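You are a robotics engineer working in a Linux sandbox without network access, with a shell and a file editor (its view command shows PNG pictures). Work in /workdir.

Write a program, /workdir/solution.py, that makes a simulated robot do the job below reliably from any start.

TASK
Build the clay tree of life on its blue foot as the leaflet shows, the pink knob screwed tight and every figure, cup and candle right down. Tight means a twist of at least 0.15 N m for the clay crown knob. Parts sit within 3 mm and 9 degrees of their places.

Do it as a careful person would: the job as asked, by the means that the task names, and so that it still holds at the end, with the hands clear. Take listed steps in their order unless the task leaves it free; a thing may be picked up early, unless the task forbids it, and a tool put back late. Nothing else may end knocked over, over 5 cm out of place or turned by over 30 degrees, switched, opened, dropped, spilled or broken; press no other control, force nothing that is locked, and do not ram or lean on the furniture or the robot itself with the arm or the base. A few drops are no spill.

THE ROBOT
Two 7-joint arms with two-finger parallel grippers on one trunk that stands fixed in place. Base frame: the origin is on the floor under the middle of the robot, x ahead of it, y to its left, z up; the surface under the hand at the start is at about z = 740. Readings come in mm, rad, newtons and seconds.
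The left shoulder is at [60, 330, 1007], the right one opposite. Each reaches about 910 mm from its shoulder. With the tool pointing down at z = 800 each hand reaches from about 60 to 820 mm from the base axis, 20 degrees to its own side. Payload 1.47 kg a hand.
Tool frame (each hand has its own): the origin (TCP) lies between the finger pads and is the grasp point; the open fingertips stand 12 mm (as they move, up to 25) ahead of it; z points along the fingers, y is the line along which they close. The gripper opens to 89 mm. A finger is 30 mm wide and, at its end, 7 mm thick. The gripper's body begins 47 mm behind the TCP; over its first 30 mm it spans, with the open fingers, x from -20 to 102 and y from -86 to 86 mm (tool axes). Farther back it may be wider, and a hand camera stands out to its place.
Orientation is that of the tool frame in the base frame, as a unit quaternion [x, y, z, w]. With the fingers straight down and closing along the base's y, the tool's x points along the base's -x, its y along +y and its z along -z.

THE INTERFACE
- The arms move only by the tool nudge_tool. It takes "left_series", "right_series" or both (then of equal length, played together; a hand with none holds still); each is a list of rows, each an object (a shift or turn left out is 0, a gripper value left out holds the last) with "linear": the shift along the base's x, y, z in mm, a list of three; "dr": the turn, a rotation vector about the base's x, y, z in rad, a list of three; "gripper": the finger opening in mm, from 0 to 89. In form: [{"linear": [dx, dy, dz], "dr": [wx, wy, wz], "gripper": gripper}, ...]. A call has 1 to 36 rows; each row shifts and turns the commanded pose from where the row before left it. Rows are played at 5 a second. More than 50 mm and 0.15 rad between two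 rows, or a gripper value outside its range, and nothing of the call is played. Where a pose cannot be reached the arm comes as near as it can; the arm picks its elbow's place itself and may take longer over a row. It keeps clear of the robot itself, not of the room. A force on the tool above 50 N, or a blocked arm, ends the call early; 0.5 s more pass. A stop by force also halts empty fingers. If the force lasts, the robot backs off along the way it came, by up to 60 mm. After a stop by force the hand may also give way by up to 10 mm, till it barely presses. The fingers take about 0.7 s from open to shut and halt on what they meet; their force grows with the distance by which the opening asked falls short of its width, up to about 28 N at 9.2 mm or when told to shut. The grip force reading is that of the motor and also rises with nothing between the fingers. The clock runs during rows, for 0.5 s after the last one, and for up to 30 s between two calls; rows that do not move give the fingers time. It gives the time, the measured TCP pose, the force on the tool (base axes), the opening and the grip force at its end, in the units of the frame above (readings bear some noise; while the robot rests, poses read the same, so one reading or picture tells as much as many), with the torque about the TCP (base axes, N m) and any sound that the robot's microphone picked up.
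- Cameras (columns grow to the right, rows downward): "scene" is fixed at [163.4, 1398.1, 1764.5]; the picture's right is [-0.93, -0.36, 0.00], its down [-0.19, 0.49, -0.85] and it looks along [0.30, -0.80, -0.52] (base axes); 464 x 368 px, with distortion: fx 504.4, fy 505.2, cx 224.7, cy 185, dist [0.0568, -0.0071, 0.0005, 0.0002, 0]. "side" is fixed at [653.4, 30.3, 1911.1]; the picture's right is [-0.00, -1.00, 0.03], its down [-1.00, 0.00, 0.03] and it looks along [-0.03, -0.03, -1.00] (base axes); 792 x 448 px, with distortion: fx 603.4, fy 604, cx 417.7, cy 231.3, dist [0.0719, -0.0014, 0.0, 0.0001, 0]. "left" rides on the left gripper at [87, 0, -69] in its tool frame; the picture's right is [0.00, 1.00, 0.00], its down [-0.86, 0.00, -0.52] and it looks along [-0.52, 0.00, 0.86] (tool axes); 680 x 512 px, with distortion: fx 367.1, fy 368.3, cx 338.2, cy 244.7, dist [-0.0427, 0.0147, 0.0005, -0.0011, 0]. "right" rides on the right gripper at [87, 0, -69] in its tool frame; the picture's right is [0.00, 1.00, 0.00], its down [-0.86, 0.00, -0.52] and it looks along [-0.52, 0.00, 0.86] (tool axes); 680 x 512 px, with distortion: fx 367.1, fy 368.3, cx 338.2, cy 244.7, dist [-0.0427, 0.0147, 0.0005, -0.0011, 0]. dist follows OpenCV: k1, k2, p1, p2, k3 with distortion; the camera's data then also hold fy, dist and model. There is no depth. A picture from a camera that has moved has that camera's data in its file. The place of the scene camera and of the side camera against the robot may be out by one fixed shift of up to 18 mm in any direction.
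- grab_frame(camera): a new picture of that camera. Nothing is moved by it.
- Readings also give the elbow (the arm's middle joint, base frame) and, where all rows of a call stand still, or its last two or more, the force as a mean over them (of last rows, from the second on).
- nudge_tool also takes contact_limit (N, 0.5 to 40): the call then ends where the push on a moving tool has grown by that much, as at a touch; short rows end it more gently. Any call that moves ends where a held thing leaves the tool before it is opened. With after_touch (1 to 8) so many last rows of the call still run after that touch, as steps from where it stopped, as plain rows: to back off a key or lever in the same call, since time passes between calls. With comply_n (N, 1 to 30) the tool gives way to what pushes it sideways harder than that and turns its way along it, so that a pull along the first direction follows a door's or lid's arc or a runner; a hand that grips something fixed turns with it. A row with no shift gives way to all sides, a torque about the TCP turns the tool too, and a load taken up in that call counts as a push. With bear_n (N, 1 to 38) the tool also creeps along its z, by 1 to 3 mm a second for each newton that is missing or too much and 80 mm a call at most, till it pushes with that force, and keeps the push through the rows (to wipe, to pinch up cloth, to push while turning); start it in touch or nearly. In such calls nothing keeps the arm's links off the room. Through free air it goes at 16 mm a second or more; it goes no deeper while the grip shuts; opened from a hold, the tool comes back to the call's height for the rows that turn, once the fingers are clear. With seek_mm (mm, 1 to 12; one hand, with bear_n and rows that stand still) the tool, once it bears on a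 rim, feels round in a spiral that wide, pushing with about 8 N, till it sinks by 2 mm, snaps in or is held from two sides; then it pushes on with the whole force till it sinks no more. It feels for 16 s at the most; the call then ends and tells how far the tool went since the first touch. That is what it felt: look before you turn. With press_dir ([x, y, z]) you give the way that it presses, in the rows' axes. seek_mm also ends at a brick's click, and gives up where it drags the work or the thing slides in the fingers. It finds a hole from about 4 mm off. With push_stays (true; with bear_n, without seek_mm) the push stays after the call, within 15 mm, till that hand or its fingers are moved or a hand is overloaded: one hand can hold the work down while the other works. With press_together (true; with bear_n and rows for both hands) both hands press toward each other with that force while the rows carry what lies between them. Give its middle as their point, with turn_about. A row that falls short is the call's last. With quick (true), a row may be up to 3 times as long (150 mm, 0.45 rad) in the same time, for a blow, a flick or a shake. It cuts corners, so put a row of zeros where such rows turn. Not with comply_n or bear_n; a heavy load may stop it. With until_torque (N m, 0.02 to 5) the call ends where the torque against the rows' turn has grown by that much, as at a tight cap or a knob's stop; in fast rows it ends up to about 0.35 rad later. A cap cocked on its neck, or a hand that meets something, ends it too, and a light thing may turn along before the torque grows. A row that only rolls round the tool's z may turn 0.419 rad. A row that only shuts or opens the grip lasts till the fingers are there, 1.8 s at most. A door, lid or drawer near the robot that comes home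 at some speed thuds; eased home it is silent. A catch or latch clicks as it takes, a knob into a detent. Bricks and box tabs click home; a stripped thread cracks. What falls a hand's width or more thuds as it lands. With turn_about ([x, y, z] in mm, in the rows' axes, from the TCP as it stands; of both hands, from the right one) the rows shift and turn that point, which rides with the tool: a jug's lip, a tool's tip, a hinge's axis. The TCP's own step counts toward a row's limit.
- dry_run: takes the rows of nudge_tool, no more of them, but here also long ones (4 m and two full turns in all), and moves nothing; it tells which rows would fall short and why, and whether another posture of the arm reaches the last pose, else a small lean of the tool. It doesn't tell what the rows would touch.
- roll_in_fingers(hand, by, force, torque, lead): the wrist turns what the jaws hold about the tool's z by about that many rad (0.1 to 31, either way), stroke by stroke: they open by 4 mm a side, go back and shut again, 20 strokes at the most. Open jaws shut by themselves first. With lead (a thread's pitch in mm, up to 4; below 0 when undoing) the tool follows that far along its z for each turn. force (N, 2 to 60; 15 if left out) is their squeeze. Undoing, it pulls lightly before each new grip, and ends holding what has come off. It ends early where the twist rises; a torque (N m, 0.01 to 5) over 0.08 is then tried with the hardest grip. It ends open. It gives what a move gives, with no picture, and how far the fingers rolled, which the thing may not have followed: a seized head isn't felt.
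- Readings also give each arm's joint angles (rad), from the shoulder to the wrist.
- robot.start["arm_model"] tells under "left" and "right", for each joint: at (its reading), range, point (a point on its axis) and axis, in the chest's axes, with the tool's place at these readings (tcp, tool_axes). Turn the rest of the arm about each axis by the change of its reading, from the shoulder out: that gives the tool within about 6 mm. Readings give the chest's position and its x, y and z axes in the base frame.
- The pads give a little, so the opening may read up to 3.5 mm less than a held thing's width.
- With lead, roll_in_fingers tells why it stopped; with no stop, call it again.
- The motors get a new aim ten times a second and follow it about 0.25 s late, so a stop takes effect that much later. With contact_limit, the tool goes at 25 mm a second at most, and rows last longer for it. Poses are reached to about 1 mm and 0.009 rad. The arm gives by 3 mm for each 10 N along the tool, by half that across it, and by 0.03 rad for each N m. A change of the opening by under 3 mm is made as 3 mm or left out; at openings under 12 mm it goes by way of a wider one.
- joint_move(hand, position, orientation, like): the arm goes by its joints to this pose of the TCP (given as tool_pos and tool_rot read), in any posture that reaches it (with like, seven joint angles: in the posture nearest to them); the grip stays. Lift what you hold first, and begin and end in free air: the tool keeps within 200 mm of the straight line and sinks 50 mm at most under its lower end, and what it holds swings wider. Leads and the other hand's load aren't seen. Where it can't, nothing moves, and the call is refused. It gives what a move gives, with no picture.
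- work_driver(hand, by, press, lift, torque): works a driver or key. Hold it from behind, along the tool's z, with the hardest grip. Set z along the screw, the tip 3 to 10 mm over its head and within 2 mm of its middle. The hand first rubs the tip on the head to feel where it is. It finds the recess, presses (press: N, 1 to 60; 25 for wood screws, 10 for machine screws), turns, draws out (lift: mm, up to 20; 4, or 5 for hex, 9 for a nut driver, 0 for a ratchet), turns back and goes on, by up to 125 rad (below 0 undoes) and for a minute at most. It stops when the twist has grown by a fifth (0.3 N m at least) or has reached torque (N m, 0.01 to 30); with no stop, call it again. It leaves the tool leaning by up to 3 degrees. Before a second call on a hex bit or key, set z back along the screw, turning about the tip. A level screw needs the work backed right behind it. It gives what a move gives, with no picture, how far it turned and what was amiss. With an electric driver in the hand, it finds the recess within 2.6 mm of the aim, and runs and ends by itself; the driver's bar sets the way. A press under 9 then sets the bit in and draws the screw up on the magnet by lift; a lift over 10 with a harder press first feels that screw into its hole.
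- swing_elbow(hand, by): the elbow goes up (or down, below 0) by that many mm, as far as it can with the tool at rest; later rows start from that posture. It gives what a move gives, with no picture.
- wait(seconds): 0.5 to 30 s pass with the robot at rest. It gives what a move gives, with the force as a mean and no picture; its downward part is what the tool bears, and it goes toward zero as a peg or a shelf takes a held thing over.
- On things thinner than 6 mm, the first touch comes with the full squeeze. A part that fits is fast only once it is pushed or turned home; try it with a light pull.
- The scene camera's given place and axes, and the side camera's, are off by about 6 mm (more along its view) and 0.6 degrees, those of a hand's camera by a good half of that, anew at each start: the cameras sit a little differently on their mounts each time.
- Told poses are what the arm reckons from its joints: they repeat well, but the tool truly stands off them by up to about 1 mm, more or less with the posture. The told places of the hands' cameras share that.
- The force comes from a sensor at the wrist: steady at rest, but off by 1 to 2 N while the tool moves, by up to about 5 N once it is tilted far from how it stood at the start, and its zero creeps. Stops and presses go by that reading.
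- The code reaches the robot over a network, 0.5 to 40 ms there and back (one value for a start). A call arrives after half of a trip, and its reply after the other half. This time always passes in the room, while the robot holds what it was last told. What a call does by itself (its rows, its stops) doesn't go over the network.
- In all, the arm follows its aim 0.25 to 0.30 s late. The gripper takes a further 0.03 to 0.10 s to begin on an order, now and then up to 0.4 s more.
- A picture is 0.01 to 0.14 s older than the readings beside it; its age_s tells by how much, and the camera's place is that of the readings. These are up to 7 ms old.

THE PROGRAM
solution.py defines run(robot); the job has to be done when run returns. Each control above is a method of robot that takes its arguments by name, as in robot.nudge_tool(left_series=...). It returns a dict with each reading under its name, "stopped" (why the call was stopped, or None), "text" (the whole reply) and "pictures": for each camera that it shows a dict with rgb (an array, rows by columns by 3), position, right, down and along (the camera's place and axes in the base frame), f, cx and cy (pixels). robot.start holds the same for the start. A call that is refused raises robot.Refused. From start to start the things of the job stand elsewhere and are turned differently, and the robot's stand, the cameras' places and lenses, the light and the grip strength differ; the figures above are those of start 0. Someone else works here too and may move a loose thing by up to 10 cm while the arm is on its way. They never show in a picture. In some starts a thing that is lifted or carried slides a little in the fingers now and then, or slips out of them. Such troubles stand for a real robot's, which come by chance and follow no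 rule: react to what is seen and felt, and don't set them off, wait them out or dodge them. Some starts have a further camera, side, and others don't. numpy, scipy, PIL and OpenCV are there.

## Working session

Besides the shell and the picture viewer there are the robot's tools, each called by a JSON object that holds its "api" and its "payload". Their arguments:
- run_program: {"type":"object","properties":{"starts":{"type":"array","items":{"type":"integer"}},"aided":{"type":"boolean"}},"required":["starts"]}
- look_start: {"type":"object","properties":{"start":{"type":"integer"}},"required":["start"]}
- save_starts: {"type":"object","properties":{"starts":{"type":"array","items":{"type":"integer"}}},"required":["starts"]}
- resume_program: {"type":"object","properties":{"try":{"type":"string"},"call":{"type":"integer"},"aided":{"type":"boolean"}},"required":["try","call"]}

Start 0 reads:
t: 0.0
left_tool_pos: [451.2, 102.7, 1035.0]
left_tool_rot: [0.0, 1.0, 0.0, 0.0]
left_wrist_force: [0.0, 0.0, 0.0]
left_torque: [0.0, 0.0, 0.0]
left_width: 88.7
left_gripper_force: 0.0
left_joint angles: [0.48, -0.089, 0.045, 1.944, 0.003, 1.286, -2.618]
left_elbow: [82.0, 316.2, 1304.1]
right_tool_pos: [383.9, -258.5, 1059.8]
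right_tool_rot: [0.001, 1.0, 0.0, 0.001]
right_wrist_force: [0.0, 0.0, 0.0]
right_torque: [0.0, 0.0, 0.0]
right_width: 88.7
right_gripper_force: 0.0
right_joint angles: [1.274, -0.763, -0.73, 2.217, -0.478, 1.546, -2.428]
right_elbow: [43.0, -507.2, 1246.0]
chest position: [0.0, 0.1, 1006.9]
chest axes: [[1.0, -0.0002, 0.0], [0.0002, 1.0, 0.0], [0.0, 0.0, 1.0]]
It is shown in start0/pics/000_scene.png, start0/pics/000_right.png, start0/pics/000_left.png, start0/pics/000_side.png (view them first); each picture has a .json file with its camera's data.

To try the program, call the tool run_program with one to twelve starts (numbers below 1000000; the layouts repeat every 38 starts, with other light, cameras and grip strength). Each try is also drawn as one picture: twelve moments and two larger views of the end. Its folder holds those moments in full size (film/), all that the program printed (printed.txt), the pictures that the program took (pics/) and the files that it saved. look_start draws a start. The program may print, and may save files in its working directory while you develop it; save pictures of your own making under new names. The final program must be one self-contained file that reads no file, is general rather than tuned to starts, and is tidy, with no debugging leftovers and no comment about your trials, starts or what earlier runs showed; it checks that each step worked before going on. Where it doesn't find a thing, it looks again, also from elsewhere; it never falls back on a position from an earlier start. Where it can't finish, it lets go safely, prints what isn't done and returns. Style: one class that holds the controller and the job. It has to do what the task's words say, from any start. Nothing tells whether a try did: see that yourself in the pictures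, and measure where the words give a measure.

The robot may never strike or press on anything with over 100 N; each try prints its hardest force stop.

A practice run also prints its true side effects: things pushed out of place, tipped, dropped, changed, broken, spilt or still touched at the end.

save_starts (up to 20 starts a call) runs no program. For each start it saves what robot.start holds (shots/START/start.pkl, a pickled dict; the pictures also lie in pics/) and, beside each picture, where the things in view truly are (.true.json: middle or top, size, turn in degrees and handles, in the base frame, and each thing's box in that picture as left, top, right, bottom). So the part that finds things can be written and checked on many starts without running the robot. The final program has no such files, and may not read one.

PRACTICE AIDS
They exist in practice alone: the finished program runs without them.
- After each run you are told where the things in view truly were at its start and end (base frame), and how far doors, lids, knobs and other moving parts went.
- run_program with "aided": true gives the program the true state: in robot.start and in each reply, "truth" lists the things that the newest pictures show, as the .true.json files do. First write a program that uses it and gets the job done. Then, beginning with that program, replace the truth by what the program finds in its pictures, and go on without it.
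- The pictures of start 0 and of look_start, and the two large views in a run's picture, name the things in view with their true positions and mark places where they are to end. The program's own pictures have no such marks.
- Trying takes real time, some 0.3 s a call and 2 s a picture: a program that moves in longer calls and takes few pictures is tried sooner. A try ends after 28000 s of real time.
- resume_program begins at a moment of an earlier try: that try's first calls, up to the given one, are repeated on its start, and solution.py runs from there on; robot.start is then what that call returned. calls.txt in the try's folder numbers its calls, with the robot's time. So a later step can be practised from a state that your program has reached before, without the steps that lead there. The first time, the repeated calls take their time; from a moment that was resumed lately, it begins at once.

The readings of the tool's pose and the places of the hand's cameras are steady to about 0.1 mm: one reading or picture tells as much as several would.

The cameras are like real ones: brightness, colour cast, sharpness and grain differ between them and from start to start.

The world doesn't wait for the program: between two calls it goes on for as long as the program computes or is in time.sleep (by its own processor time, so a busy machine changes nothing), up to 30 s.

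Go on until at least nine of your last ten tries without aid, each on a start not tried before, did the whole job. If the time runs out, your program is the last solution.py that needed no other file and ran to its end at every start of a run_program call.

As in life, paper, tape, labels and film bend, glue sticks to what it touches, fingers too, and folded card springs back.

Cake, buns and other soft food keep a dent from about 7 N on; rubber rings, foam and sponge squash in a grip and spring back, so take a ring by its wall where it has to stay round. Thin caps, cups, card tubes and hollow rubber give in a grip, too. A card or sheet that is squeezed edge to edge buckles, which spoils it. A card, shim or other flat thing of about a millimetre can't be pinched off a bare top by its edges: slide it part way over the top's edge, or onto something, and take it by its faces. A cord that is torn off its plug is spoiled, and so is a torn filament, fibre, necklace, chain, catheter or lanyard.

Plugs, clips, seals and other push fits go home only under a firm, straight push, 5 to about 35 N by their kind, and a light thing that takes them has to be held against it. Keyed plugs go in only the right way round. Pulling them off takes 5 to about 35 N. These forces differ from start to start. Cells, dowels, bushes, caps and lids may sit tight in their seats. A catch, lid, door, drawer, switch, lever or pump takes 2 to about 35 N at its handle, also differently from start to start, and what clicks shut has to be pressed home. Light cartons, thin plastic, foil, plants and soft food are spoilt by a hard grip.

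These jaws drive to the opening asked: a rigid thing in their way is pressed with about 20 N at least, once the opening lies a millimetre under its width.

```bash
cd /workdir; ls -laR . | head -60; cat start0/pics/*.json; nproc; python3 -c "import cv2, scipy, numpy, sys; print(cv2.__version__, scipy.__version__, numpy.__version__, sys.version)"
```

```text
.:
total 16
drwxr-xr-x  4 agent agent 4096 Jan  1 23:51 .
drwxr-xr-x 22 root  root  4096 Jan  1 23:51 ..
drwxr-xr-x  2 agent agent 4096 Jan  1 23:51 pics
drwxr-xr-x  3 agent agent 4096 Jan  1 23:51 start0

./pics:
total 8
drwxr-xr-x 2 agent agent 4096 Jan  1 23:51 .
drwxr-xr-x 4 agent agent 4096 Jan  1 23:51 ..

./start0:
total 12
drwxr-xr-x 3 agent agent 4096 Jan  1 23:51 .
drwxr-xr-x 4 agent agent 4096 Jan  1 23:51 ..
drwxr-xr-x 2 agent agent 4096 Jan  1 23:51 pics

./start0/pics:
total 1764
drwxr-xr-x 2 agent agent   4096 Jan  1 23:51 .
drwxr-xr-x 3 agent agent   4096 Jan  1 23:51 ..
-rw-r--r-- 1 agent agent    272 Jan  1  1970 000_left.json
-rw-r--r-- 1 agent agent 518291 Jan  1  1970 000_left.png
-rw-r--r-- 1 agent agent    273 Jan  1  1970 000_right.json
-rw-r--r-- 1 agent agent 466816 Jan  1  1970 000_right.png
-rw-r--r-- 1 agent agent    276 Jan  1  1970 000_scene.json
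-rw-r--r-- 1 agent agent 270495 Jan  1  1970 000_scene.png
-rw-r--r-- 1 agent agent    271 Jan  1  1970 000_side.json
-rw-r--r-- 1 agent agent 518762 Jan  1  1970 000_side.png
{"position": [364.6, 102.9, 1104.3], "right": [0.0009, 1.0, 0.0014], "down": [0.8559, -0.0014, 0.5171], "along": [0.5171, 0.0008, -0.8559], "f": 367.1, "cx": 338.2, "cy": 244.7, "fy": 368.3, "dist": [-0.0427, 0.0147, 0.0005, -0.0011, 0], "model": "radial", "age_s": 0.042}{"position": [296.6, -258.7, 1128.0], "right": [0.0022, 1.0, 0.001], "down": [0.8553, -0.0024, 0.5182], "along": [0.5182, -0.0003, -0.8553], "f": 367.1, "cx": 338.2, "cy": 244.7, "fy": 368.3, "dist": [-0.0427, 0.0147, 0.0005, -0.0011, 0], "model": "radial", "age_s": 0.051}{"position": [163.4, 1398.1, 1764.5], "right": [-0.9342, -0.3569, 0.0], "down": [-0.1861, 0.4872, -0.8533], "along": [0.3045, -0.7971, -0.5215], "f": 504.4, "cx": 224.7, "cy": 185.0, "fy": 505.2, "dist": [0.0568, -0.0071, 0.0005, 0.0002, 0], "model": "radial", "age_s": 0.058}{"position": [653.4, 30.3, 1911.1], "right": [-0.0002, -0.9997, 0.026], "down": [-0.9996, 0.001, 0.0292], "along": [-0.0292, -0.026, -0.9992], "f": 603.4, "cx": 417.7, "cy": 231.3, "fy": 604.0, "dist": [0.0719, -0.0014, 0.0, 0.0001, 0], "model": "radial", "age_s": 0.088}2
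4.12.0 1.16.1 2.3.5 3.13.15 (main, Aug  5 2026, 12:25:43) [GCC 15.3.0]
```

View /workdir/start0/pics/000_scene.png

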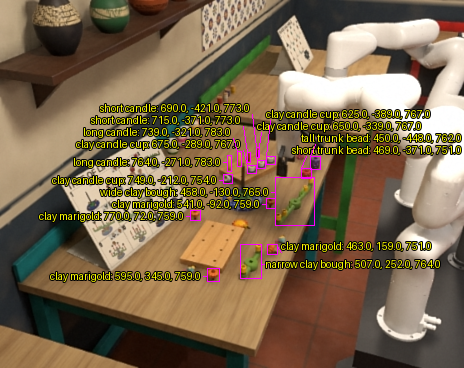

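View /workdir/start0/pics/000_right.png

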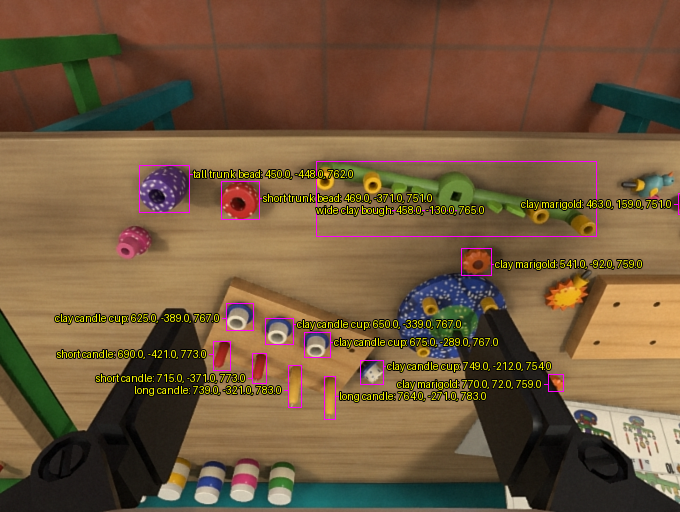

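View /workdir/start0/pics/000_left.png

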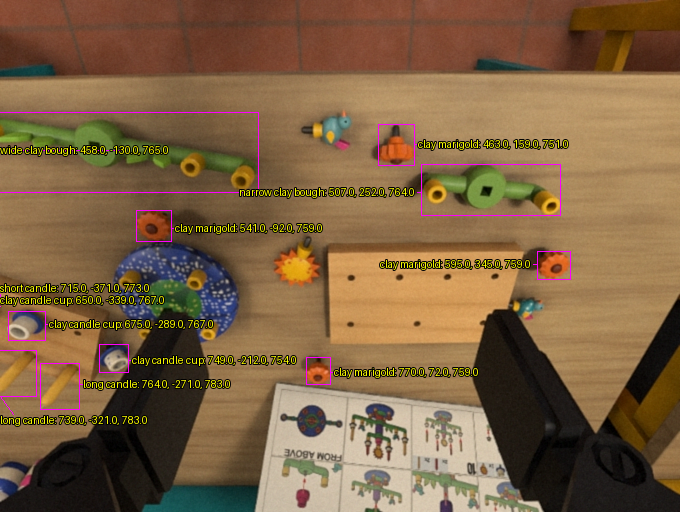

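View /workdir/start0/pics/000_side.png

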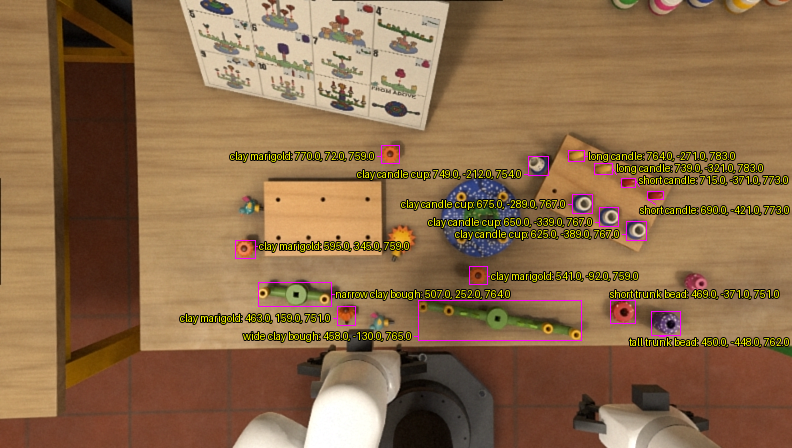

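{"api": "save_starts", "payload": {"starts": [0,1,2,3,4,5,6,7,8,9,10,11,12,13,14,15,16,17,18,19]}}

```text
shots/0: start.pkl, pics/000_scene.true.json, pics/000_right.true.json, pics/000_left.true.json, pics/000_side.true.json
shots/1: start.pkl, pics/000_scene.true.json, pics/000_right.true.json, pics/000_left.true.json, pics/000_side.true.json
shots/2: start.pkl, pics/000_scene.true.json, pics/000_right.true.json, pics/000_left.true.json, pics/000_side.true.json
shots/3: start.pkl, pics/000_scene.true.json, pics/000_right.true.json, pics/000_left.true.json, pics/000_side.true.json
shots/4: start.pkl, pics/000_scene.true.json, pics/000_right.true.json, pics/000_left.true.json, pics/000_side.true.json
shots/5: start.pkl, pics/000_scene.true.json, pics/000_right.true.json, pics/000_left.true.json, pics/000_side.true.json
shots/6: start.pkl, pics/000_scene.true.json, pics/000_right.true.json, pics/000_left.true.json, pics/000_side.true.json
shots/7: start.pkl, pics/000_scene.true.json, pics/000_right.true.json, pics/000_left.true.json, pics/000_side.true.json
shots/8: start.pkl, pics/000_scene.true.json, pics/000_right.true.json, pics/000_left.true.json, pics/000_side.true.json
shots/9: start.pkl, pics/000_scene.true.json, pics/000_right.true.json, pics/000_left.true.json, pics/000_side.true.json
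shots/10: start.pkl, pics/000_scene.true.json, pics/000_right.true.json, pics/000_left.true.json, pics/000_side.true.json
shots/11: start.pkl, pics/000_scene.true.json, pics/000_right.true.json, pics/000_left.true.json, pics/000_side.true.json
shots/12: start.pkl, pics/000_scene.true.json, pics/000_right.true.json, pics/000_left.true.json, pics/000_side.true.json
shots/13: start.pkl, pics/000_scene.true.json, pics/000_right.true.json, pics/000_left.true.json, pics/000_side.true.json
shots/14: start.pkl, pics/000_scene.true.json, pics/000_right.true.json, pics/000_left.true.json, pics/000_side.true.json
shots/15: start.pkl, pics/000_scene.true.json, pics/000_right.true.json, pics/000_left.true.json, pics/000_side.true.json
shots/16: start.pkl, pics/000_scene.true.json, pics/000_right.true.json, pics/000_left.true.json, pics/000_side.true.json
shots/17: start.pkl, pics/000_scene.true.json, pics/000_right.true.json, pics/000_left.true.json, pics/000_side.true.json
shots/18: start.pkl, pics/000_scene.true.json, pics/000_right.true.json, pics/000_left.true.json, pics/000_side.true.json
shots/19: start.pkl, pics/000_scene.true.json, pics/000_right.true.json, pics/000_left.true.json, pics/000_side.true.json
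```

{"api": "save_starts", "payload": {"starts": [20,21,22,23,24,25,26,27,28,29,30,31,32,33,34,35,36,37,38,39]}}

```text
shots/20: start.pkl, pics/000_scene.true.json, pics/000_right.true.json, pics/000_left.true.json, pics/000_side.true.json
shots/21: start.pkl, pics/000_scene.true.json, pics/000_right.true.json, pics/000_left.true.json, pics/000_side.true.json
shots/22: start.pkl, pics/000_scene.true.json, pics/000_right.true.json, pics/000_left.true.json, pics/000_side.true.json
shots/23: start.pkl, pics/000_scene.true.json, pics/000_right.true.json, pics/000_left.true.json, pics/000_side.true.json
shots/24: start.pkl, pics/000_scene.true.json, pics/000_right.true.json, pics/000_left.true.json, pics/000_side.true.json
shots/25: start.pkl, pics/000_scene.true.json, pics/000_right.true.json, pics/000_left.true.json, pics/000_side.true.json
shots/26: start.pkl, pics/000_scene.true.json, pics/000_right.true.json, pics/000_left.true.json, pics/000_side.true.json
shots/27: start.pkl, pics/000_scene.true.json, pics/000_right.true.json, pics/000_left.true.json, pics/000_side.true.json
shots/28: start.pkl, pics/000_scene.true.json, pics/000_right.true.json, pics/000_left.true.json, pics/000_side.true.json
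shots/29: start.pkl, pics/000_scene.true.json, pics/000_right.true.json, pics/000_left.true.json, pics/000_side.true.json
shots/30: start.pkl, pics/000_scene.true.json, pics/000_right.true.json, pics/000_left.true.json, pics/000_side.true.json
shots/31: start.pkl, pics/000_scene.true.json, pics/000_right.true.json, pics/000_left.true.json, pics/000_side.true.json
shots/32: start.pkl, pics/000_scene.true.json, pics/000_right.true.json, pics/000_left.true.json, pics/000_side.true.json
shots/33: start.pkl, pics/000_scene.true.json, pics/000_right.true.json, pics/000_left.true.json, pics/000_side.true.json
shots/34: start.pkl, pics/000_scene.true.json, pics/000_right.true.json, pics/000_left.true.json, pics/000_side.true.json
shots/35: start.pkl, pics/000_scene.true.json, pics/000_right.true.json, pics/000_left.true.json, pics/000_side.true.json
shots/36: start.pkl, pics/000_scene.true.json, pics/000_right.true.json, pics/000_left.true.json, pics/000_side.true.json
shots/37: start.pkl, pics/000_scene.true.json, pics/000_right.true.json, pics/000_left.true.json, pics/000_side.true.json
shots/38: start.pkl, pics/000_scene.true.json, pics/000_right.true.json, pics/000_left.true.json, pics/000_side.true.json
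shots/39: start.pkl, pics/000_scene.true.json, pics/000_right.true.json, pics/000_left.true.json, pics/000_side.true.json
```

```bash
cd /workdir; ls -R shots/0; cat shots/0/pics/000_side.true.json; python3 -c "
import pickle
d=pickle.load(open('shots/0/start.pkl','rb'))
for k,v in d.items():
    if k=='pictures':
        for c,p in v.items(): print(c,{a:(b if a!='rgb' else b.shape) for a,b in p.items()})
    else: print(k,v)
"
```

```text
shots/0:
pics
start.pkl

shots/0/pics:
000_left.json
000_left.png
000_left.true.json
000_right.json
000_right.png
000_right.true.json
000_scene.json
000_scene.png
000_scene.true.json
000_side.json
000_side.png
000_side.true.json
{"time_s": 0.0, "things": [{"name": "short trunk bead", "centre": [469.0, -371.0, 751.0], "size": [42.0, 40.0, 22.0], "yaw": 129.0, "tilt": 0, "foot_top_z": [740.0, 762.0], "box": [610, 300, 635, 323]}, {"name": "wide clay bough", "centre": [458.0, -130.0, 765.0], "size": [315.0, 44.0, 50.0], "yaw": -101.0, "tilt": 0, "foot_top_z": [740.0, 790.0], "box": [418, 300, 581, 340]}, {"name": "tall trunk bead", "centre": [450.0, -448.0, 762.0], "size": [42.0, 40.0, 44.0], "yaw": -148.0, "tilt": 0, "foot_top_z": [740.0, 784.0], "box": [651, 311, 680, 335]}, {"name": "narrow clay bough", "centre": [507.0, 252.0, 764.0], "size": [139.0, 44.0, 48.0], "yaw": -96.0, "tilt": 0, "foot_top_z": [740.0, 788.0], "box": [258, 282, 331, 306]}, {"name": "clay marigold", "centre": [770.0, 72.0, 759.0], "size": [32.0, 32.0, 38.0], "yaw": 63.0, "tilt": 0, "foot_top_z": [740.0, 778.0], "box": [381, 145, 399, 163]}, {"name": "clay candle cup", "centre": [749.0, -212.0, 754.0], "size": [36.0, 36.0, 37.0], "yaw": 79.0, "tilt": 49, "foot_top_z": [726.0, 781.0], "box": [528, 156, 548, 175]}, {"name": "long candle", "centre": [764.0, -271.0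, 783.0], "size": [14.0, 14.0, 75.0], "yaw": -116.0, "tilt": 0, "foot_top_z": [746.0, 821.0], "box": [568, 150, 584, 161]}, {"name": "clay marigold", "centre": [541.0, -92.0, 759.0], "size": [32.0, 32.0, 38.0], "yaw": 0.0, "tilt": 0, "foot_top_z": [740.0, 778.0], "box": [469, 266, 487, 284]}, {"name": "clay candle cup", "centre": [675.0, -289.0, 767.0], "size": [36.0, 36.0, 37.0], "yaw": -116.0, "tilt": 0, "foot_top_z": [749.0, 786.0], "box": [572, 194, 592, 213]}, {"name": "long candle", "centre": [739.0, -321.0, 783.0], "size": [14.0, 14.0, 75.0], "yaw": -116.0, "tilt": 0, "foot_top_z": [746.0, 821.0], "box": [594, 163, 612, 174]}, {"name": "clay marigold", "centre": [463.0, 159.0, 751.0], "size": [32.0, 32.0, 38.0], "yaw": -104.0, "tilt": 61, "foot_top_z": [723.0, 780.0], "box": [337, 306, 355, 325]}, {"name": "clay candle cup", "centre": [650.0, -339.0, 767.0], "size": [36.0, 36.0, 37.0], "yaw": -116.0, "tilt": 0, "foot_top_z": [749.0, 786.0], "box": [599, 207, 618, 226]}, {"name": "short candle", "centre": [715.0, -371.0, 773.0], "size": [14.0, 14.0, 55.0], "yaw": -116.0, "tilt": 0, "foot_top_z": [746.0, 801.0], "box": [621, 178, 635, 187]}, {"name": "clay marigold", "centre": [595.0, 345.0, 759.0], "size": [32.0, 32.0, 38.0], "yaw": -107.0, "tilt": 0, "foot_top_z": [740.0, 778.0], "box": [235, 240, 255, 258]}, {"name": "clay candle cup", "centre": [625.0, -389.0, 767.0], "size": [36.0, 36.0, 37.0], "yaw": -116.0, "tilt": 0, "foot_top_z": [749.0, 786.0], "box": [626, 221, 646, 240]}, {"name": "short candle", "centre": [690.0, -421.0, 773.0], "size": [14.0, 14.0, 55.0], "yaw": -116.0, "tilt": 0, "foot_top_z": [746.0, 801.0], "box": [647, 191, 663, 199]}]}stopped None
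text t: 0.0
left_tool_pos: [451.2, 102.7, 1035.0]
left_tool_rot: [0.0, 1.0, 0.0, 0.0]
left_wrist_force: [0.0, 0.0, 0.0]
left_torque: [0.0, 0.0, 0.0]
left_width: 88.7
left_gripper_force: 0.0
left_joint angles: [0.48, -0.089, 0.045, 1.944, 0.003, 1.286, -2.618]
left_elbow: [82.0, 316.2, 1304.1]
right_tool_pos: [383.9, -258.5, 1059.8]
right_tool_rot: [0.001, 1.0, 0.0, 0.001]
right_wrist_force: [0.0, 0.0, 0.0]
right_torque: [0.0, 0.0, 0.0]
right_width: 88.7
right_gripper_force: 0.0
right_joint angles: [1.274, -0.763, -0.73, 2.217, -0.478, 1.546, -2.428]
right_elbow: [43.0, -507.2, 1246.0]
chest position: [0.0, 0.1, 1006.9]
chest axes: [[1.0, -0.0002, 0.0], [0.0002, 1.0, 0.0], [0.0, 0.0, 1.0]]
t 0.0
left_tool_pos [451.2, 102.7, 1035.0]
left_tool_rot [0.0, 1.0, 0.0, 0.0]
left_wrist_force [0.0, 0.0, 0.0]
left_torque [0.0, 0.0, 0.0]
left_width 88.7
left_gripper_force 0.0
left_joint angles [0.48, -0.089, 0.045, 1.944, 0.003, 1.286, -2.618]
left_elbow [82.0, 316.2, 1304.1]
right_tool_pos [383.9, -258.5, 1059.8]
right_tool_rot [0.001, 1.0, 0.0, 0.001]
right_wrist_force [0.0, 0.0, 0.0]
right_torque [0.0, 0.0, 0.0]
right_width 88.7
right_gripper_force 0.0
right_joint angles [1.274, -0.763, -0.73, 2.217, -0.478, 1.546, -2.428]
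right_elbow [43.0, -507.2, 1246.0]
chest position [0.0, 0.1, 1006.9]
chest axes [[1.0, -0.0002, 0.0], [0.0002, 1.0, 0.0], [0.0, 0.0, 1.0]]
scene {'position': array([ 163.4, 1398.1, 1764.5]), 'right': array([-0.9342, -0.3569,  0.    ]), 'down': array([-0.1861,  0.4872, -0.8533]), 'along': array([ 0.3045, -0.7971, -0.5215]), 'f': 504.4, 'cx': 224.7, 'cy': 185.0, 'fy': 505.2, 'dist': array([ 0.0568, -0.0071,  0.0005,  0.0002,  0.    ]), 'model': 'radial', 'age_s': 0.058, 'rgb': (368, 464, 3)}
right {'position': array([ 296.6, -258.7, 1128. ]), 'right': array([0.0022, 1.    , 0.001 ]), 'down': array([ 0.8553, -0.0024,  0.5182]), 'along': array([ 5.182e-01, -3.000e-04, -8.553e-01]), 'f': 367.1, 'cx': 338.2, 'cy': 244.7, 'fy': 368.3, 'dist': array([-0.0427,  0.0147,  0.0005, -0.0011,  0.    ]), 'model': 'radial', 'age_s': 0.051, 'rgb': (512, 680, 3)}
left {'position': array([ 364.6,  102.9, 1104.3]), 'right': array([9.0e-04, 1.0e+00, 1.4e-03]), 'down': array([ 0.8559, -0.0014,  0.5171]), 'along': array([ 5.171e-01,  8.000e-04, -8.559e-01]), 'f': 367.1, 'cx': 338.2, 'cy': 244.7, 'fy': 368.3, 'dist': array([-0.0427,  0.0147,  0.0005, -0.0011,  0.    ]), 'model': 'radial', 'age_s': 0.042, 'rgb': (512, 680, 3)}
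side {'position': array([ 653.4,   30.3, 1911.1]), 'right': array([-2.000e-04, -9.997e-01,  2.600e-02]), 'down': array([-0.9996,  0.001 ,  0.0292]), 'along': array([-0.0292, -0.026 , -0.9992]), 'f': 603.4, 'cx': 417.7, 'cy': 231.3, 'fy': 604.0, 'dist': array([ 0.0719, -0.0014,  0.    ,  0.0001,  0.    ]), 'model': 'radial', 'age_s': 0.088, 'rgb': (448, 792, 3)}
arm_model {'left': {'at': [0.47979, -0.08936, 0.04468, 1.94499, 0.00384, 1.28578, -2.61799], 'range': [[-3.05433, 3.05433], [-2.02458, 2.05949], [-3.05433, 3.05433], [-0.05236, 3.15905], [-3.05433, 3.05433], [-1.65806, 3.10669], [-3.05433, 3.05433]], 'point': [[60.0, 330.0, 0.0], [60.0, 330.0, 0.0], [36.8, 342.1, 291.8], [82.1, 315.9, 296.5], [385.5, 140.5, 274.6], [385.5, 140.5, 274.6], [451.4, 102.5, 177.6]], 'axis': [[0.0, 0.0, -1.0], [0.4616, 0.8871, 0.0], [0.0791, -0.0412, -0.996], [0.5006, 0.8657, 0.004], [-0.8313, 0.4795, 0.2812], [0.4997, 0.8662, 0.0003], [-0.0002, -0.0002, 1.0]], 'slides': [False, False, False, False, False, False, False], 'tcp': [451.4, 102.6, 27.8], 'tool_axes': [[-1.0, -0.0003, -0.0002], [-0.0003, 1.0, 0.0002], [0.0002, 0.0002, -1.0]]}, 'right': {'at': [1.27479, -0.76201, -0.72885, 2.21674, -0.47857, 1.54566, -2.42705], 'range': [[-3.05433, 3.05433], [-2.02458, 2.05949], [-3.05433, 3.05433], [-0.05236, 3.15905], [-3.05433, 3.05433], [-1.65806, 3.10669], [-3.05433, 3.05433]], 'point': [[60.0, -330.0, 0.0], [60.0, -330.0, 0.0], [1.0, -523.5, 212.0], [42.7, -506.6, 239.0], [326.1, -308.3, 299.5], [326.1, -308.3, 299.5], [383.7, -258.5, 202.6]], 'axis': [[0.0, 0.0, 1.0], [-0.9565, 0.2918, 0.0], [-0.2015, -0.6604, 0.7234], [-0.5729, 0.6785, 0.4599], [0.7557, 0.6545, -0.0242], [-0.6547, 0.7559, -0.0005], [0.0011, 0.0002, -1.0]], 'slides': [False, False, False, False, False, False, False], 'tcp':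 [383.8, -258.5, 52.8], 'tool_axes': [[-1.0, 0.0008, -0.0011], [0.0008, 1.0, 0.0002], [0.0011, 0.0002, -1.0]]}}
```

```bash
cd /workdir; python3 -c "
import pickle,json,collections
for s in range(40):
    d=pickle.load(open(f'shots/{s}/start.pkl','rb'))
    print(s,{c:(p['rgb'].shape[:2],round(p['f'])) for c,p in d['pictures'].items()}, d['left_tool_pos'],d['right_tool_pos'],d['chest position'])
    names=collections.Counter()
    for c in d['pictures']:
        t=json.load(open(f'shots/{s}/pics/000_{c}.true.json'))
        n=collections.Counter(x['name'] for x in t['things'])
        names|=n
    print('   ',dict(names))
"
```

```text
0 {'scene': ((368, 464), 504), 'right': ((512, 680), 367), 'left': ((512, 680), 367), 'side': ((448, 792), 603)} [451.2, 102.7, 1035.0] [383.9, -258.5, 1059.8] [0.0, 0.1, 1006.9]
    {'short trunk bead': 1, 'wide clay bough': 1, 'tall trunk bead': 1, 'narrow clay bough': 1, 'clay marigold': 4, 'clay candle cup': 4, 'long candle': 2, 'short candle': 2}
1 {'scene': ((368, 464), 375), 'right': ((512, 680), 367), 'left': ((512, 680), 367), 'side': ((448, 792), 363)} [446.2, 122.2, 1016.1] [415.6, -202.8, 1073.4] [-0.1, 0.1, 1006.9]
    {'short trunk bead': 1, 'wide clay bough': 1, 'tall trunk bead': 1, 'narrow clay bough': 1, 'clay marigold': 4, 'clay candle cup': 4, 'long candle': 2, 'short candle': 2}
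2 {'scene': ((368, 464), 382), 'right': ((512, 680), 367), 'left': ((512, 680), 367), 'side': ((448, 792), 513)} [438.4, 148.2, 1024.6] [384.6, -256.0, 1063.6] [-0.1, 0.0, 1007.0]
    {'short trunk bead': 1, 'wide clay bough': 1, 'tall trunk bead': 1, 'narrow clay bough': 1, 'clay marigold': 4, 'clay candle cup': 4, 'long candle': 2, 'short candle': 2}
3 {'scene': ((368, 464), 504), 'right': ((512, 680), 367), 'left': ((512, 680), 367), 'side': ((448, 792), 376)} [461.9, 24.8, 1004.0] [378.0, -349.3, 1094.2] [0.2, -0.1, 1006.9]
    {'short trunk bead': 1, 'wide clay bough': 1, 'tall trunk bead': 1, 'narrow clay bough': 1, 'clay marigold': 4, 'clay candle cup': 4, 'long candle': 2, 'short candle': 2}
4 {'scene': ((368, 464), 407), 'right': ((512, 680), 367), 'left': ((512, 680), 367), 'side': ((448, 792), 603)} [486.6, 85.8, 1005.4] [380.3, -263.4, 1070.9] [0.1, -0.1, 1007.1]
    {'short trunk bead': 1, 'wide clay bough': 1, 'tall trunk bead': 1, 'narrow clay bough': 1, 'clay marigold': 4, 'clay candle cup': 4, 'long candle': 2, 'short candle': 2}
5 {'scene': ((368, 464), 363), 'right': ((512, 680), 367), 'left': ((512, 680), 367), 'side': ((448, 792), 564)} [374.1, 116.3, 1094.2] [551.5, -333.8, 992.9] [0.2, 0.0, 1007.0]
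    {'short trunk bead': 1, 'wide clay bough': 1, 'tall trunk bead': 1, 'narrow clay bough': 1, 'clay marigold': 4, 'clay candle cup': 4, 'long candle': 2, 'short candle': 2}
6 {'scene': ((368, 464), 392), 'right': ((512, 680), 367), 'left': ((512, 680), 367), 'side': ((448, 792), 532)} [390.4, 26.9, 1076.2] [446.1, -434.6, 1001.5] [-0.0, 0.1, 1006.9]
    {'short trunk bead': 1, 'wide clay bough': 1, 'tall trunk bead': 1, 'narrow clay bough': 1, 'clay marigold': 4, 'clay candle cup': 4, 'long candle': 2, 'short candle': 2}
7 {'scene': ((368, 464), 416), 'right': ((512, 680), 367), 'left': ((512, 680), 367), 'side': ((448, 792), 352)} [386.9, 57.1, 1092.9] [363.1, -287.3, 1088.5] [0.1, 0.2, 1006.9]
    {'short trunk bead': 1, 'wide clay bough': 1, 'tall trunk bead': 1, 'narrow clay bough': 1, 'clay marigold': 4, 'clay candle cup': 4, 'long candle': 2, 'short candle': 2}
8 {'scene': ((368, 464), 322), 'right': ((512, 680), 367), 'left': ((512, 680), 367), 'side': ((448, 792), 603)} [356.3, 162.8, 1087.8] [380.1, -94.4, 1060.3] [-0.2, 0.0, 1006.9]
    {'short trunk bead': 1, 'wide clay bough': 1, 'tall trunk bead': 1, 'narrow clay bough': 1, 'clay marigold': 4, 'clay candle cup': 4, 'long candle': 2, 'short candle': 2}
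9 {'scene': ((368, 464), 330), 'right': ((512, 680), 367), 'left': ((512, 680), 367), 'side': ((448, 792), 603)} [432.8, 164.1, 1055.7] [441.4, -247.0, 1027.1] [0.0, -0.0, 1006.9]
    {'short trunk bead': 1, 'wide clay bough': 1, 'tall trunk bead': 1, 'narrow clay bough': 1, 'clay marigold': 4, 'clay candle cup': 4, 'long candle': 2, 'short candle': 2}
10 {'scene': ((368, 464), 442), 'right': ((512, 680), 367), 'left': ((512, 680), 367), 'side': ((448, 792), 387)} [445.1, 126.6, 1024.4] [422.1, -190.0, 1019.0] [0.0, 0.0, 1006.9]
    {'short trunk bead': 1, 'wide clay bough': 1, 'tall trunk bead': 1, 'narrow clay bough': 1, 'clay marigold': 4, 'clay candle cup': 4, 'long candle': 2, 'short candle': 2}
11 {'scene': ((368, 464), 328), 'right': ((512, 680), 367), 'left': ((512, 680), 367), 'side': ((448, 792), 505)} [477.7, 121.9, 1042.3] [401.3, -229.4, 1080.4] [0.0, -0.2, 1007.0]
    {'short trunk bead': 1, 'wide clay bough': 1, 'tall trunk bead': 1, 'narrow clay bough': 1, 'clay marigold': 4, 'clay candle cup': 4, 'long candle': 2, 'short candle': 2}
12 {'scene': ((368, 464), 350), 'right': ((512, 680), 367), 'left': ((512, 680), 367), 'side': ((448, 792), 404)} [452.9, 95.3, 1024.9] [376.8, -268.5, 1076.6] [-0.0, -0.2, 1006.8]
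    {'short trunk bead': 1, 'wide clay bough': 1, 'tall trunk bead': 1, 'narrow clay bough': 1, 'clay marigold': 4, 'clay candle cup': 4, 'long candle': 2, 'short candle': 2}
13 {'scene': ((368, 464), 382), 'right': ((512, 680), 367), 'left': ((512, 680), 367), 'side': ((448, 792), 381)} [446.3, 122.9, 1058.6] [494.1, -421.7, 1077.5] [0.0, -0.1, 1006.9]
    {'short trunk bead': 1, 'wide clay bough': 1, 'tall trunk bead': 1, 'narrow clay bough': 1, 'clay marigold': 4, 'clay candle cup': 4, 'long candle': 2, 'short candle': 2}
14 {'scene': ((368, 464), 475), 'right': ((512, 680), 367), 'left': ((512, 680), 367), 'side': ((448, 792), 603)} [445.8, 125.1, 1026.7] [429.3, -277.6, 1087.3] [0.0, -0.0, 1006.9]
    {'short trunk bead': 1, 'wide clay bough': 1, 'tall trunk bead': 1, 'narrow clay bough': 1, 'clay marigold': 4, 'clay candle cup': 4, 'long candle': 2, 'short candle': 2}
15 {'scene': ((368, 464), 439), 'right': ((512, 680), 367), 'left': ((512, 680), 367), 'side': ((448, 792), 494)} [427.6, 176.9, 1020.9] [442.9, -134.8, 1043.9] [-0.1, 0.1, 1007.0]
    {'short trunk bead': 1, 'wide clay bough': 1, 'tall trunk bead': 1, 'narrow clay bough': 1, 'clay marigold': 4, 'clay candle cup': 4, 'long candle': 2, 'short candle': 2}
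16 {'scene': ((368, 464), 316), 'right': ((512, 680), 367), 'left': ((512, 680), 367), 'side': ((448, 792), 603)} [490.1, 90.2, 1045.7] [423.0, -325.8, 1051.1] [-0.2, -0.1, 1007.0]
    {'short trunk bead': 1, 'wide clay bough': 1, 'tall trunk bead': 1, 'narrow clay bough': 1, 'clay marigold': 4, 'clay candle cup': 4, 'long candle': 2, 'short candle': 2}
17 {'scene': ((368, 464), 363), 'right': ((512, 680), 367), 'left': ((512, 680), 367), 'side': ((448, 792), 603)} [384.0, 76.3, 1072.3] [399.7, -233.7, 1045.9] [0.1, -0.2, 1006.9]
    {'short trunk bead': 1, 'wide clay bough': 1, 'tall trunk bead': 1, 'narrow clay bough': 1, 'clay marigold': 4, 'clay candle cup': 4, 'long candle': 2, 'short candle': 2}
18 {'scene': ((368, 464), 387), 'right': ((512, 680), 367), 'left': ((512, 680), 367), 'side': ((448, 792), 603)} [478.4, 237.7, 991.6] [442.6, -135.4, 1044.3] [0.2, 0.2, 1006.9]
    {'short trunk bead': 1, 'wide clay bough': 1, 'tall trunk bead': 1, 'narrow clay bough': 1, 'clay marigold': 4, 'clay candle cup': 4, 'long candle': 2, 'short candle': 2}
19 {'scene': ((368, 464), 356), 'right': ((512, 680), 367), 'left': ((512, 680), 367), 'side': ((448, 792), 474)} [457.7, 66.9, 1012.3] [501.8, -286.5, 990.4] [-0.1, 0.0, 1007.1]
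    {'short trunk bead': 1, 'wide clay bough': 1, 'tall trunk bead': 1, 'narrow clay bough': 1, 'clay marigold': 4, 'clay candle cup': 4, 'long candle': 2, 'short candle': 2}
20 {'scene': ((368, 464), 361), 'right': ((512, 680), 367), 'left': ((512, 680), 367), 'side': ((448, 792), 566)} [452.7, 96.9, 999.8] [404.7, -224.2, 1062.9] [0.0, 0.0, 1006.8]
    {'short trunk bead': 1, 'wide clay bough': 1, 'tall trunk bead': 1, 'narrow clay bough': 1, 'clay marigold': 4, 'clay candle cup': 4, 'long candle': 2, 'short candle': 2}
21 {'scene': ((368, 464), 337), 'right': ((512, 680), 367), 'left': ((512, 680), 367), 'side': ((448, 792), 355)} [519.9, 87.5, 990.8] [394.6, -241.5, 1054.2] [0.2, 0.1, 1007.1]
    {'short trunk bead': 1, 'wide clay bough': 1, 'tall trunk bead': 1, 'narrow clay bough': 1, 'clay marigold': 4, 'clay candle cup': 4, 'long candle': 2, 'short candle': 2}
22 {'scene': ((368, 464), 326), 'right': ((512, 680), 367), 'left': ((512, 680), 367), 'side': ((448, 792), 603)} [411.0, 213.5, 1026.7] [481.1, -627.9, 1004.5] [0.1, -0.1, 1007.0]
    {'short trunk bead': 1, 'wide clay bough': 1, 'tall trunk bead': 1, 'narrow clay bough': 1, 'clay marigold': 4, 'clay candle cup': 4, 'long candle': 2, 'short candle': 2}
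23 {'scene': ((368, 464), 359), 'right': ((512, 680), 367), 'left': ((512, 680), 367), 'side': ((448, 792), 354)} [440.3, 143.2, 1012.7] [437.4, -150.2, 1021.7] [-0.1, -0.0, 1007.0]
    {'short trunk bead': 1, 'wide clay bough': 1, 'tall trunk bead': 1, 'narrow clay bough': 1, 'clay marigold': 4, 'clay candle cup': 4, 'long candle': 2, 'short candle': 2}
24 {'scene': ((368, 464), 358), 'right': ((512, 680), 367), 'left': ((512, 680), 367), 'side': ((448, 792), 502)} [384.6, 75.1, 1091.6] [388.0, -252.7, 1051.3] [-0.1, -0.0, 1007.0]
    {'short trunk bead': 1, 'wide clay bough': 1, 'tall trunk bead': 1, 'narrow clay bough': 1, 'clay marigold': 4, 'clay candle cup': 4, 'long candle': 2, 'short candle': 2}
25 {'scene': ((368, 464), 294), 'right': ((512, 680), 367), 'left': ((512, 680), 367), 'side': ((448, 792), 528)} [383.7, 78.4, 1067.7] [404.0, -225.5, 1041.7] [0.0, 0.0, 1006.9]
    {'short trunk bead': 1, 'wide clay bough': 1, 'tall trunk bead': 1, 'narrow clay bough': 1, 'clay marigold': 4, 'clay candle cup': 4, 'long candle': 2, 'short candle': 2}
26 {'scene': ((368, 464), 351), 'right': ((512, 680), 367), 'left': ((512, 680), 367), 'side': ((448, 792), 603)} [469.3, 272.7, 989.7] [386.4, -562.0, 1078.2] [-0.1, 0.0, 1007.0]
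    {'short trunk bead': 1, 'wide clay bough': 1, 'tall trunk bead': 1, 'narrow clay bough': 1, 'clay marigold': 4, 'clay candle cup': 4, 'long candle': 2, 'short candle': 2}
27 {'scene': ((368, 464), 369), 'right': ((512, 680), 367), 'left': ((512, 680), 367), 'side': ((448, 792), 603)} [383.3, 78.0, 1077.5] [364.8, -285.0, 1083.0] [-0.0, -0.1, 1006.7]
    {'short trunk bead': 1, 'wide clay bough': 1, 'tall trunk bead': 1, 'narrow clay bough': 1, 'clay marigold': 4, 'clay candle cup': 4, 'long candle': 2, 'short candle': 2}
28 {'scene': ((368, 464), 387), 'right': ((512, 680), 367), 'left': ((512, 680), 367), 'side': ((448, 792), 589)} [460.4, 45.9, 1012.0] [354.6, -296.8, 1093.9] [-0.0, -0.1, 1007.1]
    {'short trunk bead': 1, 'wide clay bough': 1, 'tall trunk bead': 1, 'narrow clay bough': 1, 'clay marigold': 4, 'clay candle cup': 4, 'long candle': 2, 'short candle': 2}
29 {'scene': ((368, 464), 504), 'right': ((512, 680), 367), 'left': ((512, 680), 367), 'side': ((448, 792), 469)} [453.2, 94.2, 1002.8] [399.6, -353.9, 1068.9] [-0.0, -0.0, 1007.1]
    {'short trunk bead': 1, 'wide clay bough': 1, 'tall trunk bead': 1, 'narrow clay bough': 1, 'clay marigold': 4, 'clay candle cup': 4, 'long candle': 2, 'short candle': 2}
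30 {'scene': ((368, 464), 331), 'right': ((512, 680), 367), 'left': ((512, 680), 367), 'side': ((448, 792), 470)} [385.3, 67.7, 1074.6] [485.2, -452.2, 1018.4] [-0.0, -0.0, 1007.1]
    {'short trunk bead': 1, 'wide clay bough': 1, 'tall trunk bead': 1, 'narrow clay bough': 1, 'clay marigold': 4, 'clay candle cup': 4, 'long candle': 2, 'short candle': 2}
31 {'scene': ((368, 464), 333), 'right': ((512, 680), 367), 'left': ((512, 680), 367), 'side': ((448, 792), 444)} [422.5, 188.5, 1025.1] [547.3, -282.1, 987.2] [0.1, 0.1, 1006.9]
    {'short trunk bead': 1, 'wide clay bough': 1, 'tall trunk bead': 1, 'narrow clay bough': 1, 'clay marigold': 4, 'clay candle cup': 4, 'long candle': 2, 'short candle': 2}
32 {'scene': ((368, 464), 342), 'right': ((512, 680), 367), 'left': ((512, 680), 367), 'side': ((448, 792), 416)} [378.8, 98.6, 1066.5] [436.7, -249.0, 1048.4] [-0.0, 0.1, 1007.0]
    {'short trunk bead': 1, 'wide clay bough': 1, 'tall trunk bead': 1, 'narrow clay bough': 1, 'clay marigold': 4, 'clay candle cup': 4, 'long candle': 2, 'short candle': 2}
33 {'scene': ((368, 464), 384), 'right': ((512, 680), 367), 'left': ((512, 680), 367), 'side': ((448, 792), 493)} [457.7, 188.8, 999.6] [347.0, -609.1, 1013.8] [-0.1, 0.0, 1007.1]
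    {'short trunk bead': 1, 'wide clay bough': 1, 'tall trunk bead': 1, 'narrow clay bough': 1, 'clay marigold': 4, 'clay candle cup': 4, 'long candle': 2, 'short candle': 2}
34 {'scene': ((368, 464), 435), 'right': ((512, 680), 367), 'left': ((512, 680), 367), 'side': ((448, 792), 364)} [462.8, -1.1, 1045.0] [447.2, -459.5, 1055.4] [-0.1, -0.1, 1007.1]
    {'short trunk bead': 1, 'wide clay bough': 1, 'tall trunk bead': 1, 'narrow clay bough': 1, 'clay marigold': 4, 'clay candle cup': 4, 'long candle': 2, 'short candle': 2}
35 {'scene': ((368, 464), 395), 'right': ((512, 680), 367), 'left': ((512, 680), 367), 'side': ((448, 792), 453)} [385.0, 71.1, 1069.3] [402.6, -228.9, 1074.0] [-0.1, -0.0, 1007.1]
    {'short trunk bead': 1, 'wide clay bough': 1, 'tall trunk bead': 1, 'narrow clay bough': 1, 'clay marigold': 4, 'clay candle cup': 4, 'long candle': 2, 'short candle': 2}
36 {'scene': ((368, 464), 371), 'right': ((512, 680), 367), 'left': ((512, 680), 367), 'side': ((448, 792), 603)} [462.0, 269.4, 995.3] [420.8, -192.3, 1063.4] [0.1, -0.0, 1007.1]
    {'short trunk bead': 1, 'wide clay bough': 1, 'tall trunk bead': 1, 'narrow clay bough': 1, 'clay marigold': 4, 'clay candle cup': 4, 'long candle': 2, 'short candle': 2}
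37 {'scene': ((368, 464), 405), 'right': ((512, 680), 367), 'left': ((512, 680), 367), 'side': ((448, 792), 603)} [372.7, 119.2, 1070.5] [320.2, -634.1, 1094.0] [-0.0, 0.0, 1007.0]
    {'short trunk bead': 1, 'wide clay bough': 1, 'tall trunk bead': 1, 'narrow clay bough': 1, 'clay marigold': 4, 'clay candle cup': 4, 'long candle': 2, 'short candle': 2}
38 {'scene': ((368, 464), 419), 'right': ((512, 680), 367), 'left': ((512, 680), 367), 'side': ((448, 792), 513)} [453.7, 93.1, 1032.1] [361.8, -288.5, 1091.4] [0.1, 0.0, 1007.1]
    {'short trunk bead': 1, 'wide clay bough': 1, 'tall trunk bead': 1, 'narrow clay bough': 1, 'clay marigold': 4, 'clay candle cup': 4, 'long candle': 2, 'short candle': 2}
39 {'scene': ((368, 464), 468), 'right': ((512, 680), 367), 'left': ((512, 680), 367), 'side': ((448, 792), 364)} [438.6, 146.5, 1058.4] [573.7, -308.7, 1008.8] [-0.1, 0.0, 1006.9]
    {'short trunk bead': 1, 'wide clay bough': 1, 'tall trunk bead': 1, 'narrow clay bough': 1, 'clay marigold': 4, 'clay candle cup': 4, 'long candle': 2, 'short candle': 2}
```

```bash
cd /workdir; mkdir -p tmp; python3 -c "
import pickle,cv2,numpy as np
for k in range(4):
    ims=[]
    for s in range(k*10,k*10+10):
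        d=pickle.load(open(f'shots/{s}/start.pkl','rb'))
        p=d['pictures']
        im=cv2.resize(p['side']['rgb'],(640,362))
        cv2.putText(im,str(s),(5,25),0,0.9,(255,255,0),2)
        ims.append(im)
    ims+= [ims[0]*0]*2
    g=np.vstack([np.hstack(ims[i*3:i*3+3]) for i in range(4)])
    cv2.imwrite(f'tmp/g{k}.png',g[...,::-1])
"
```

```text
(no output)
```

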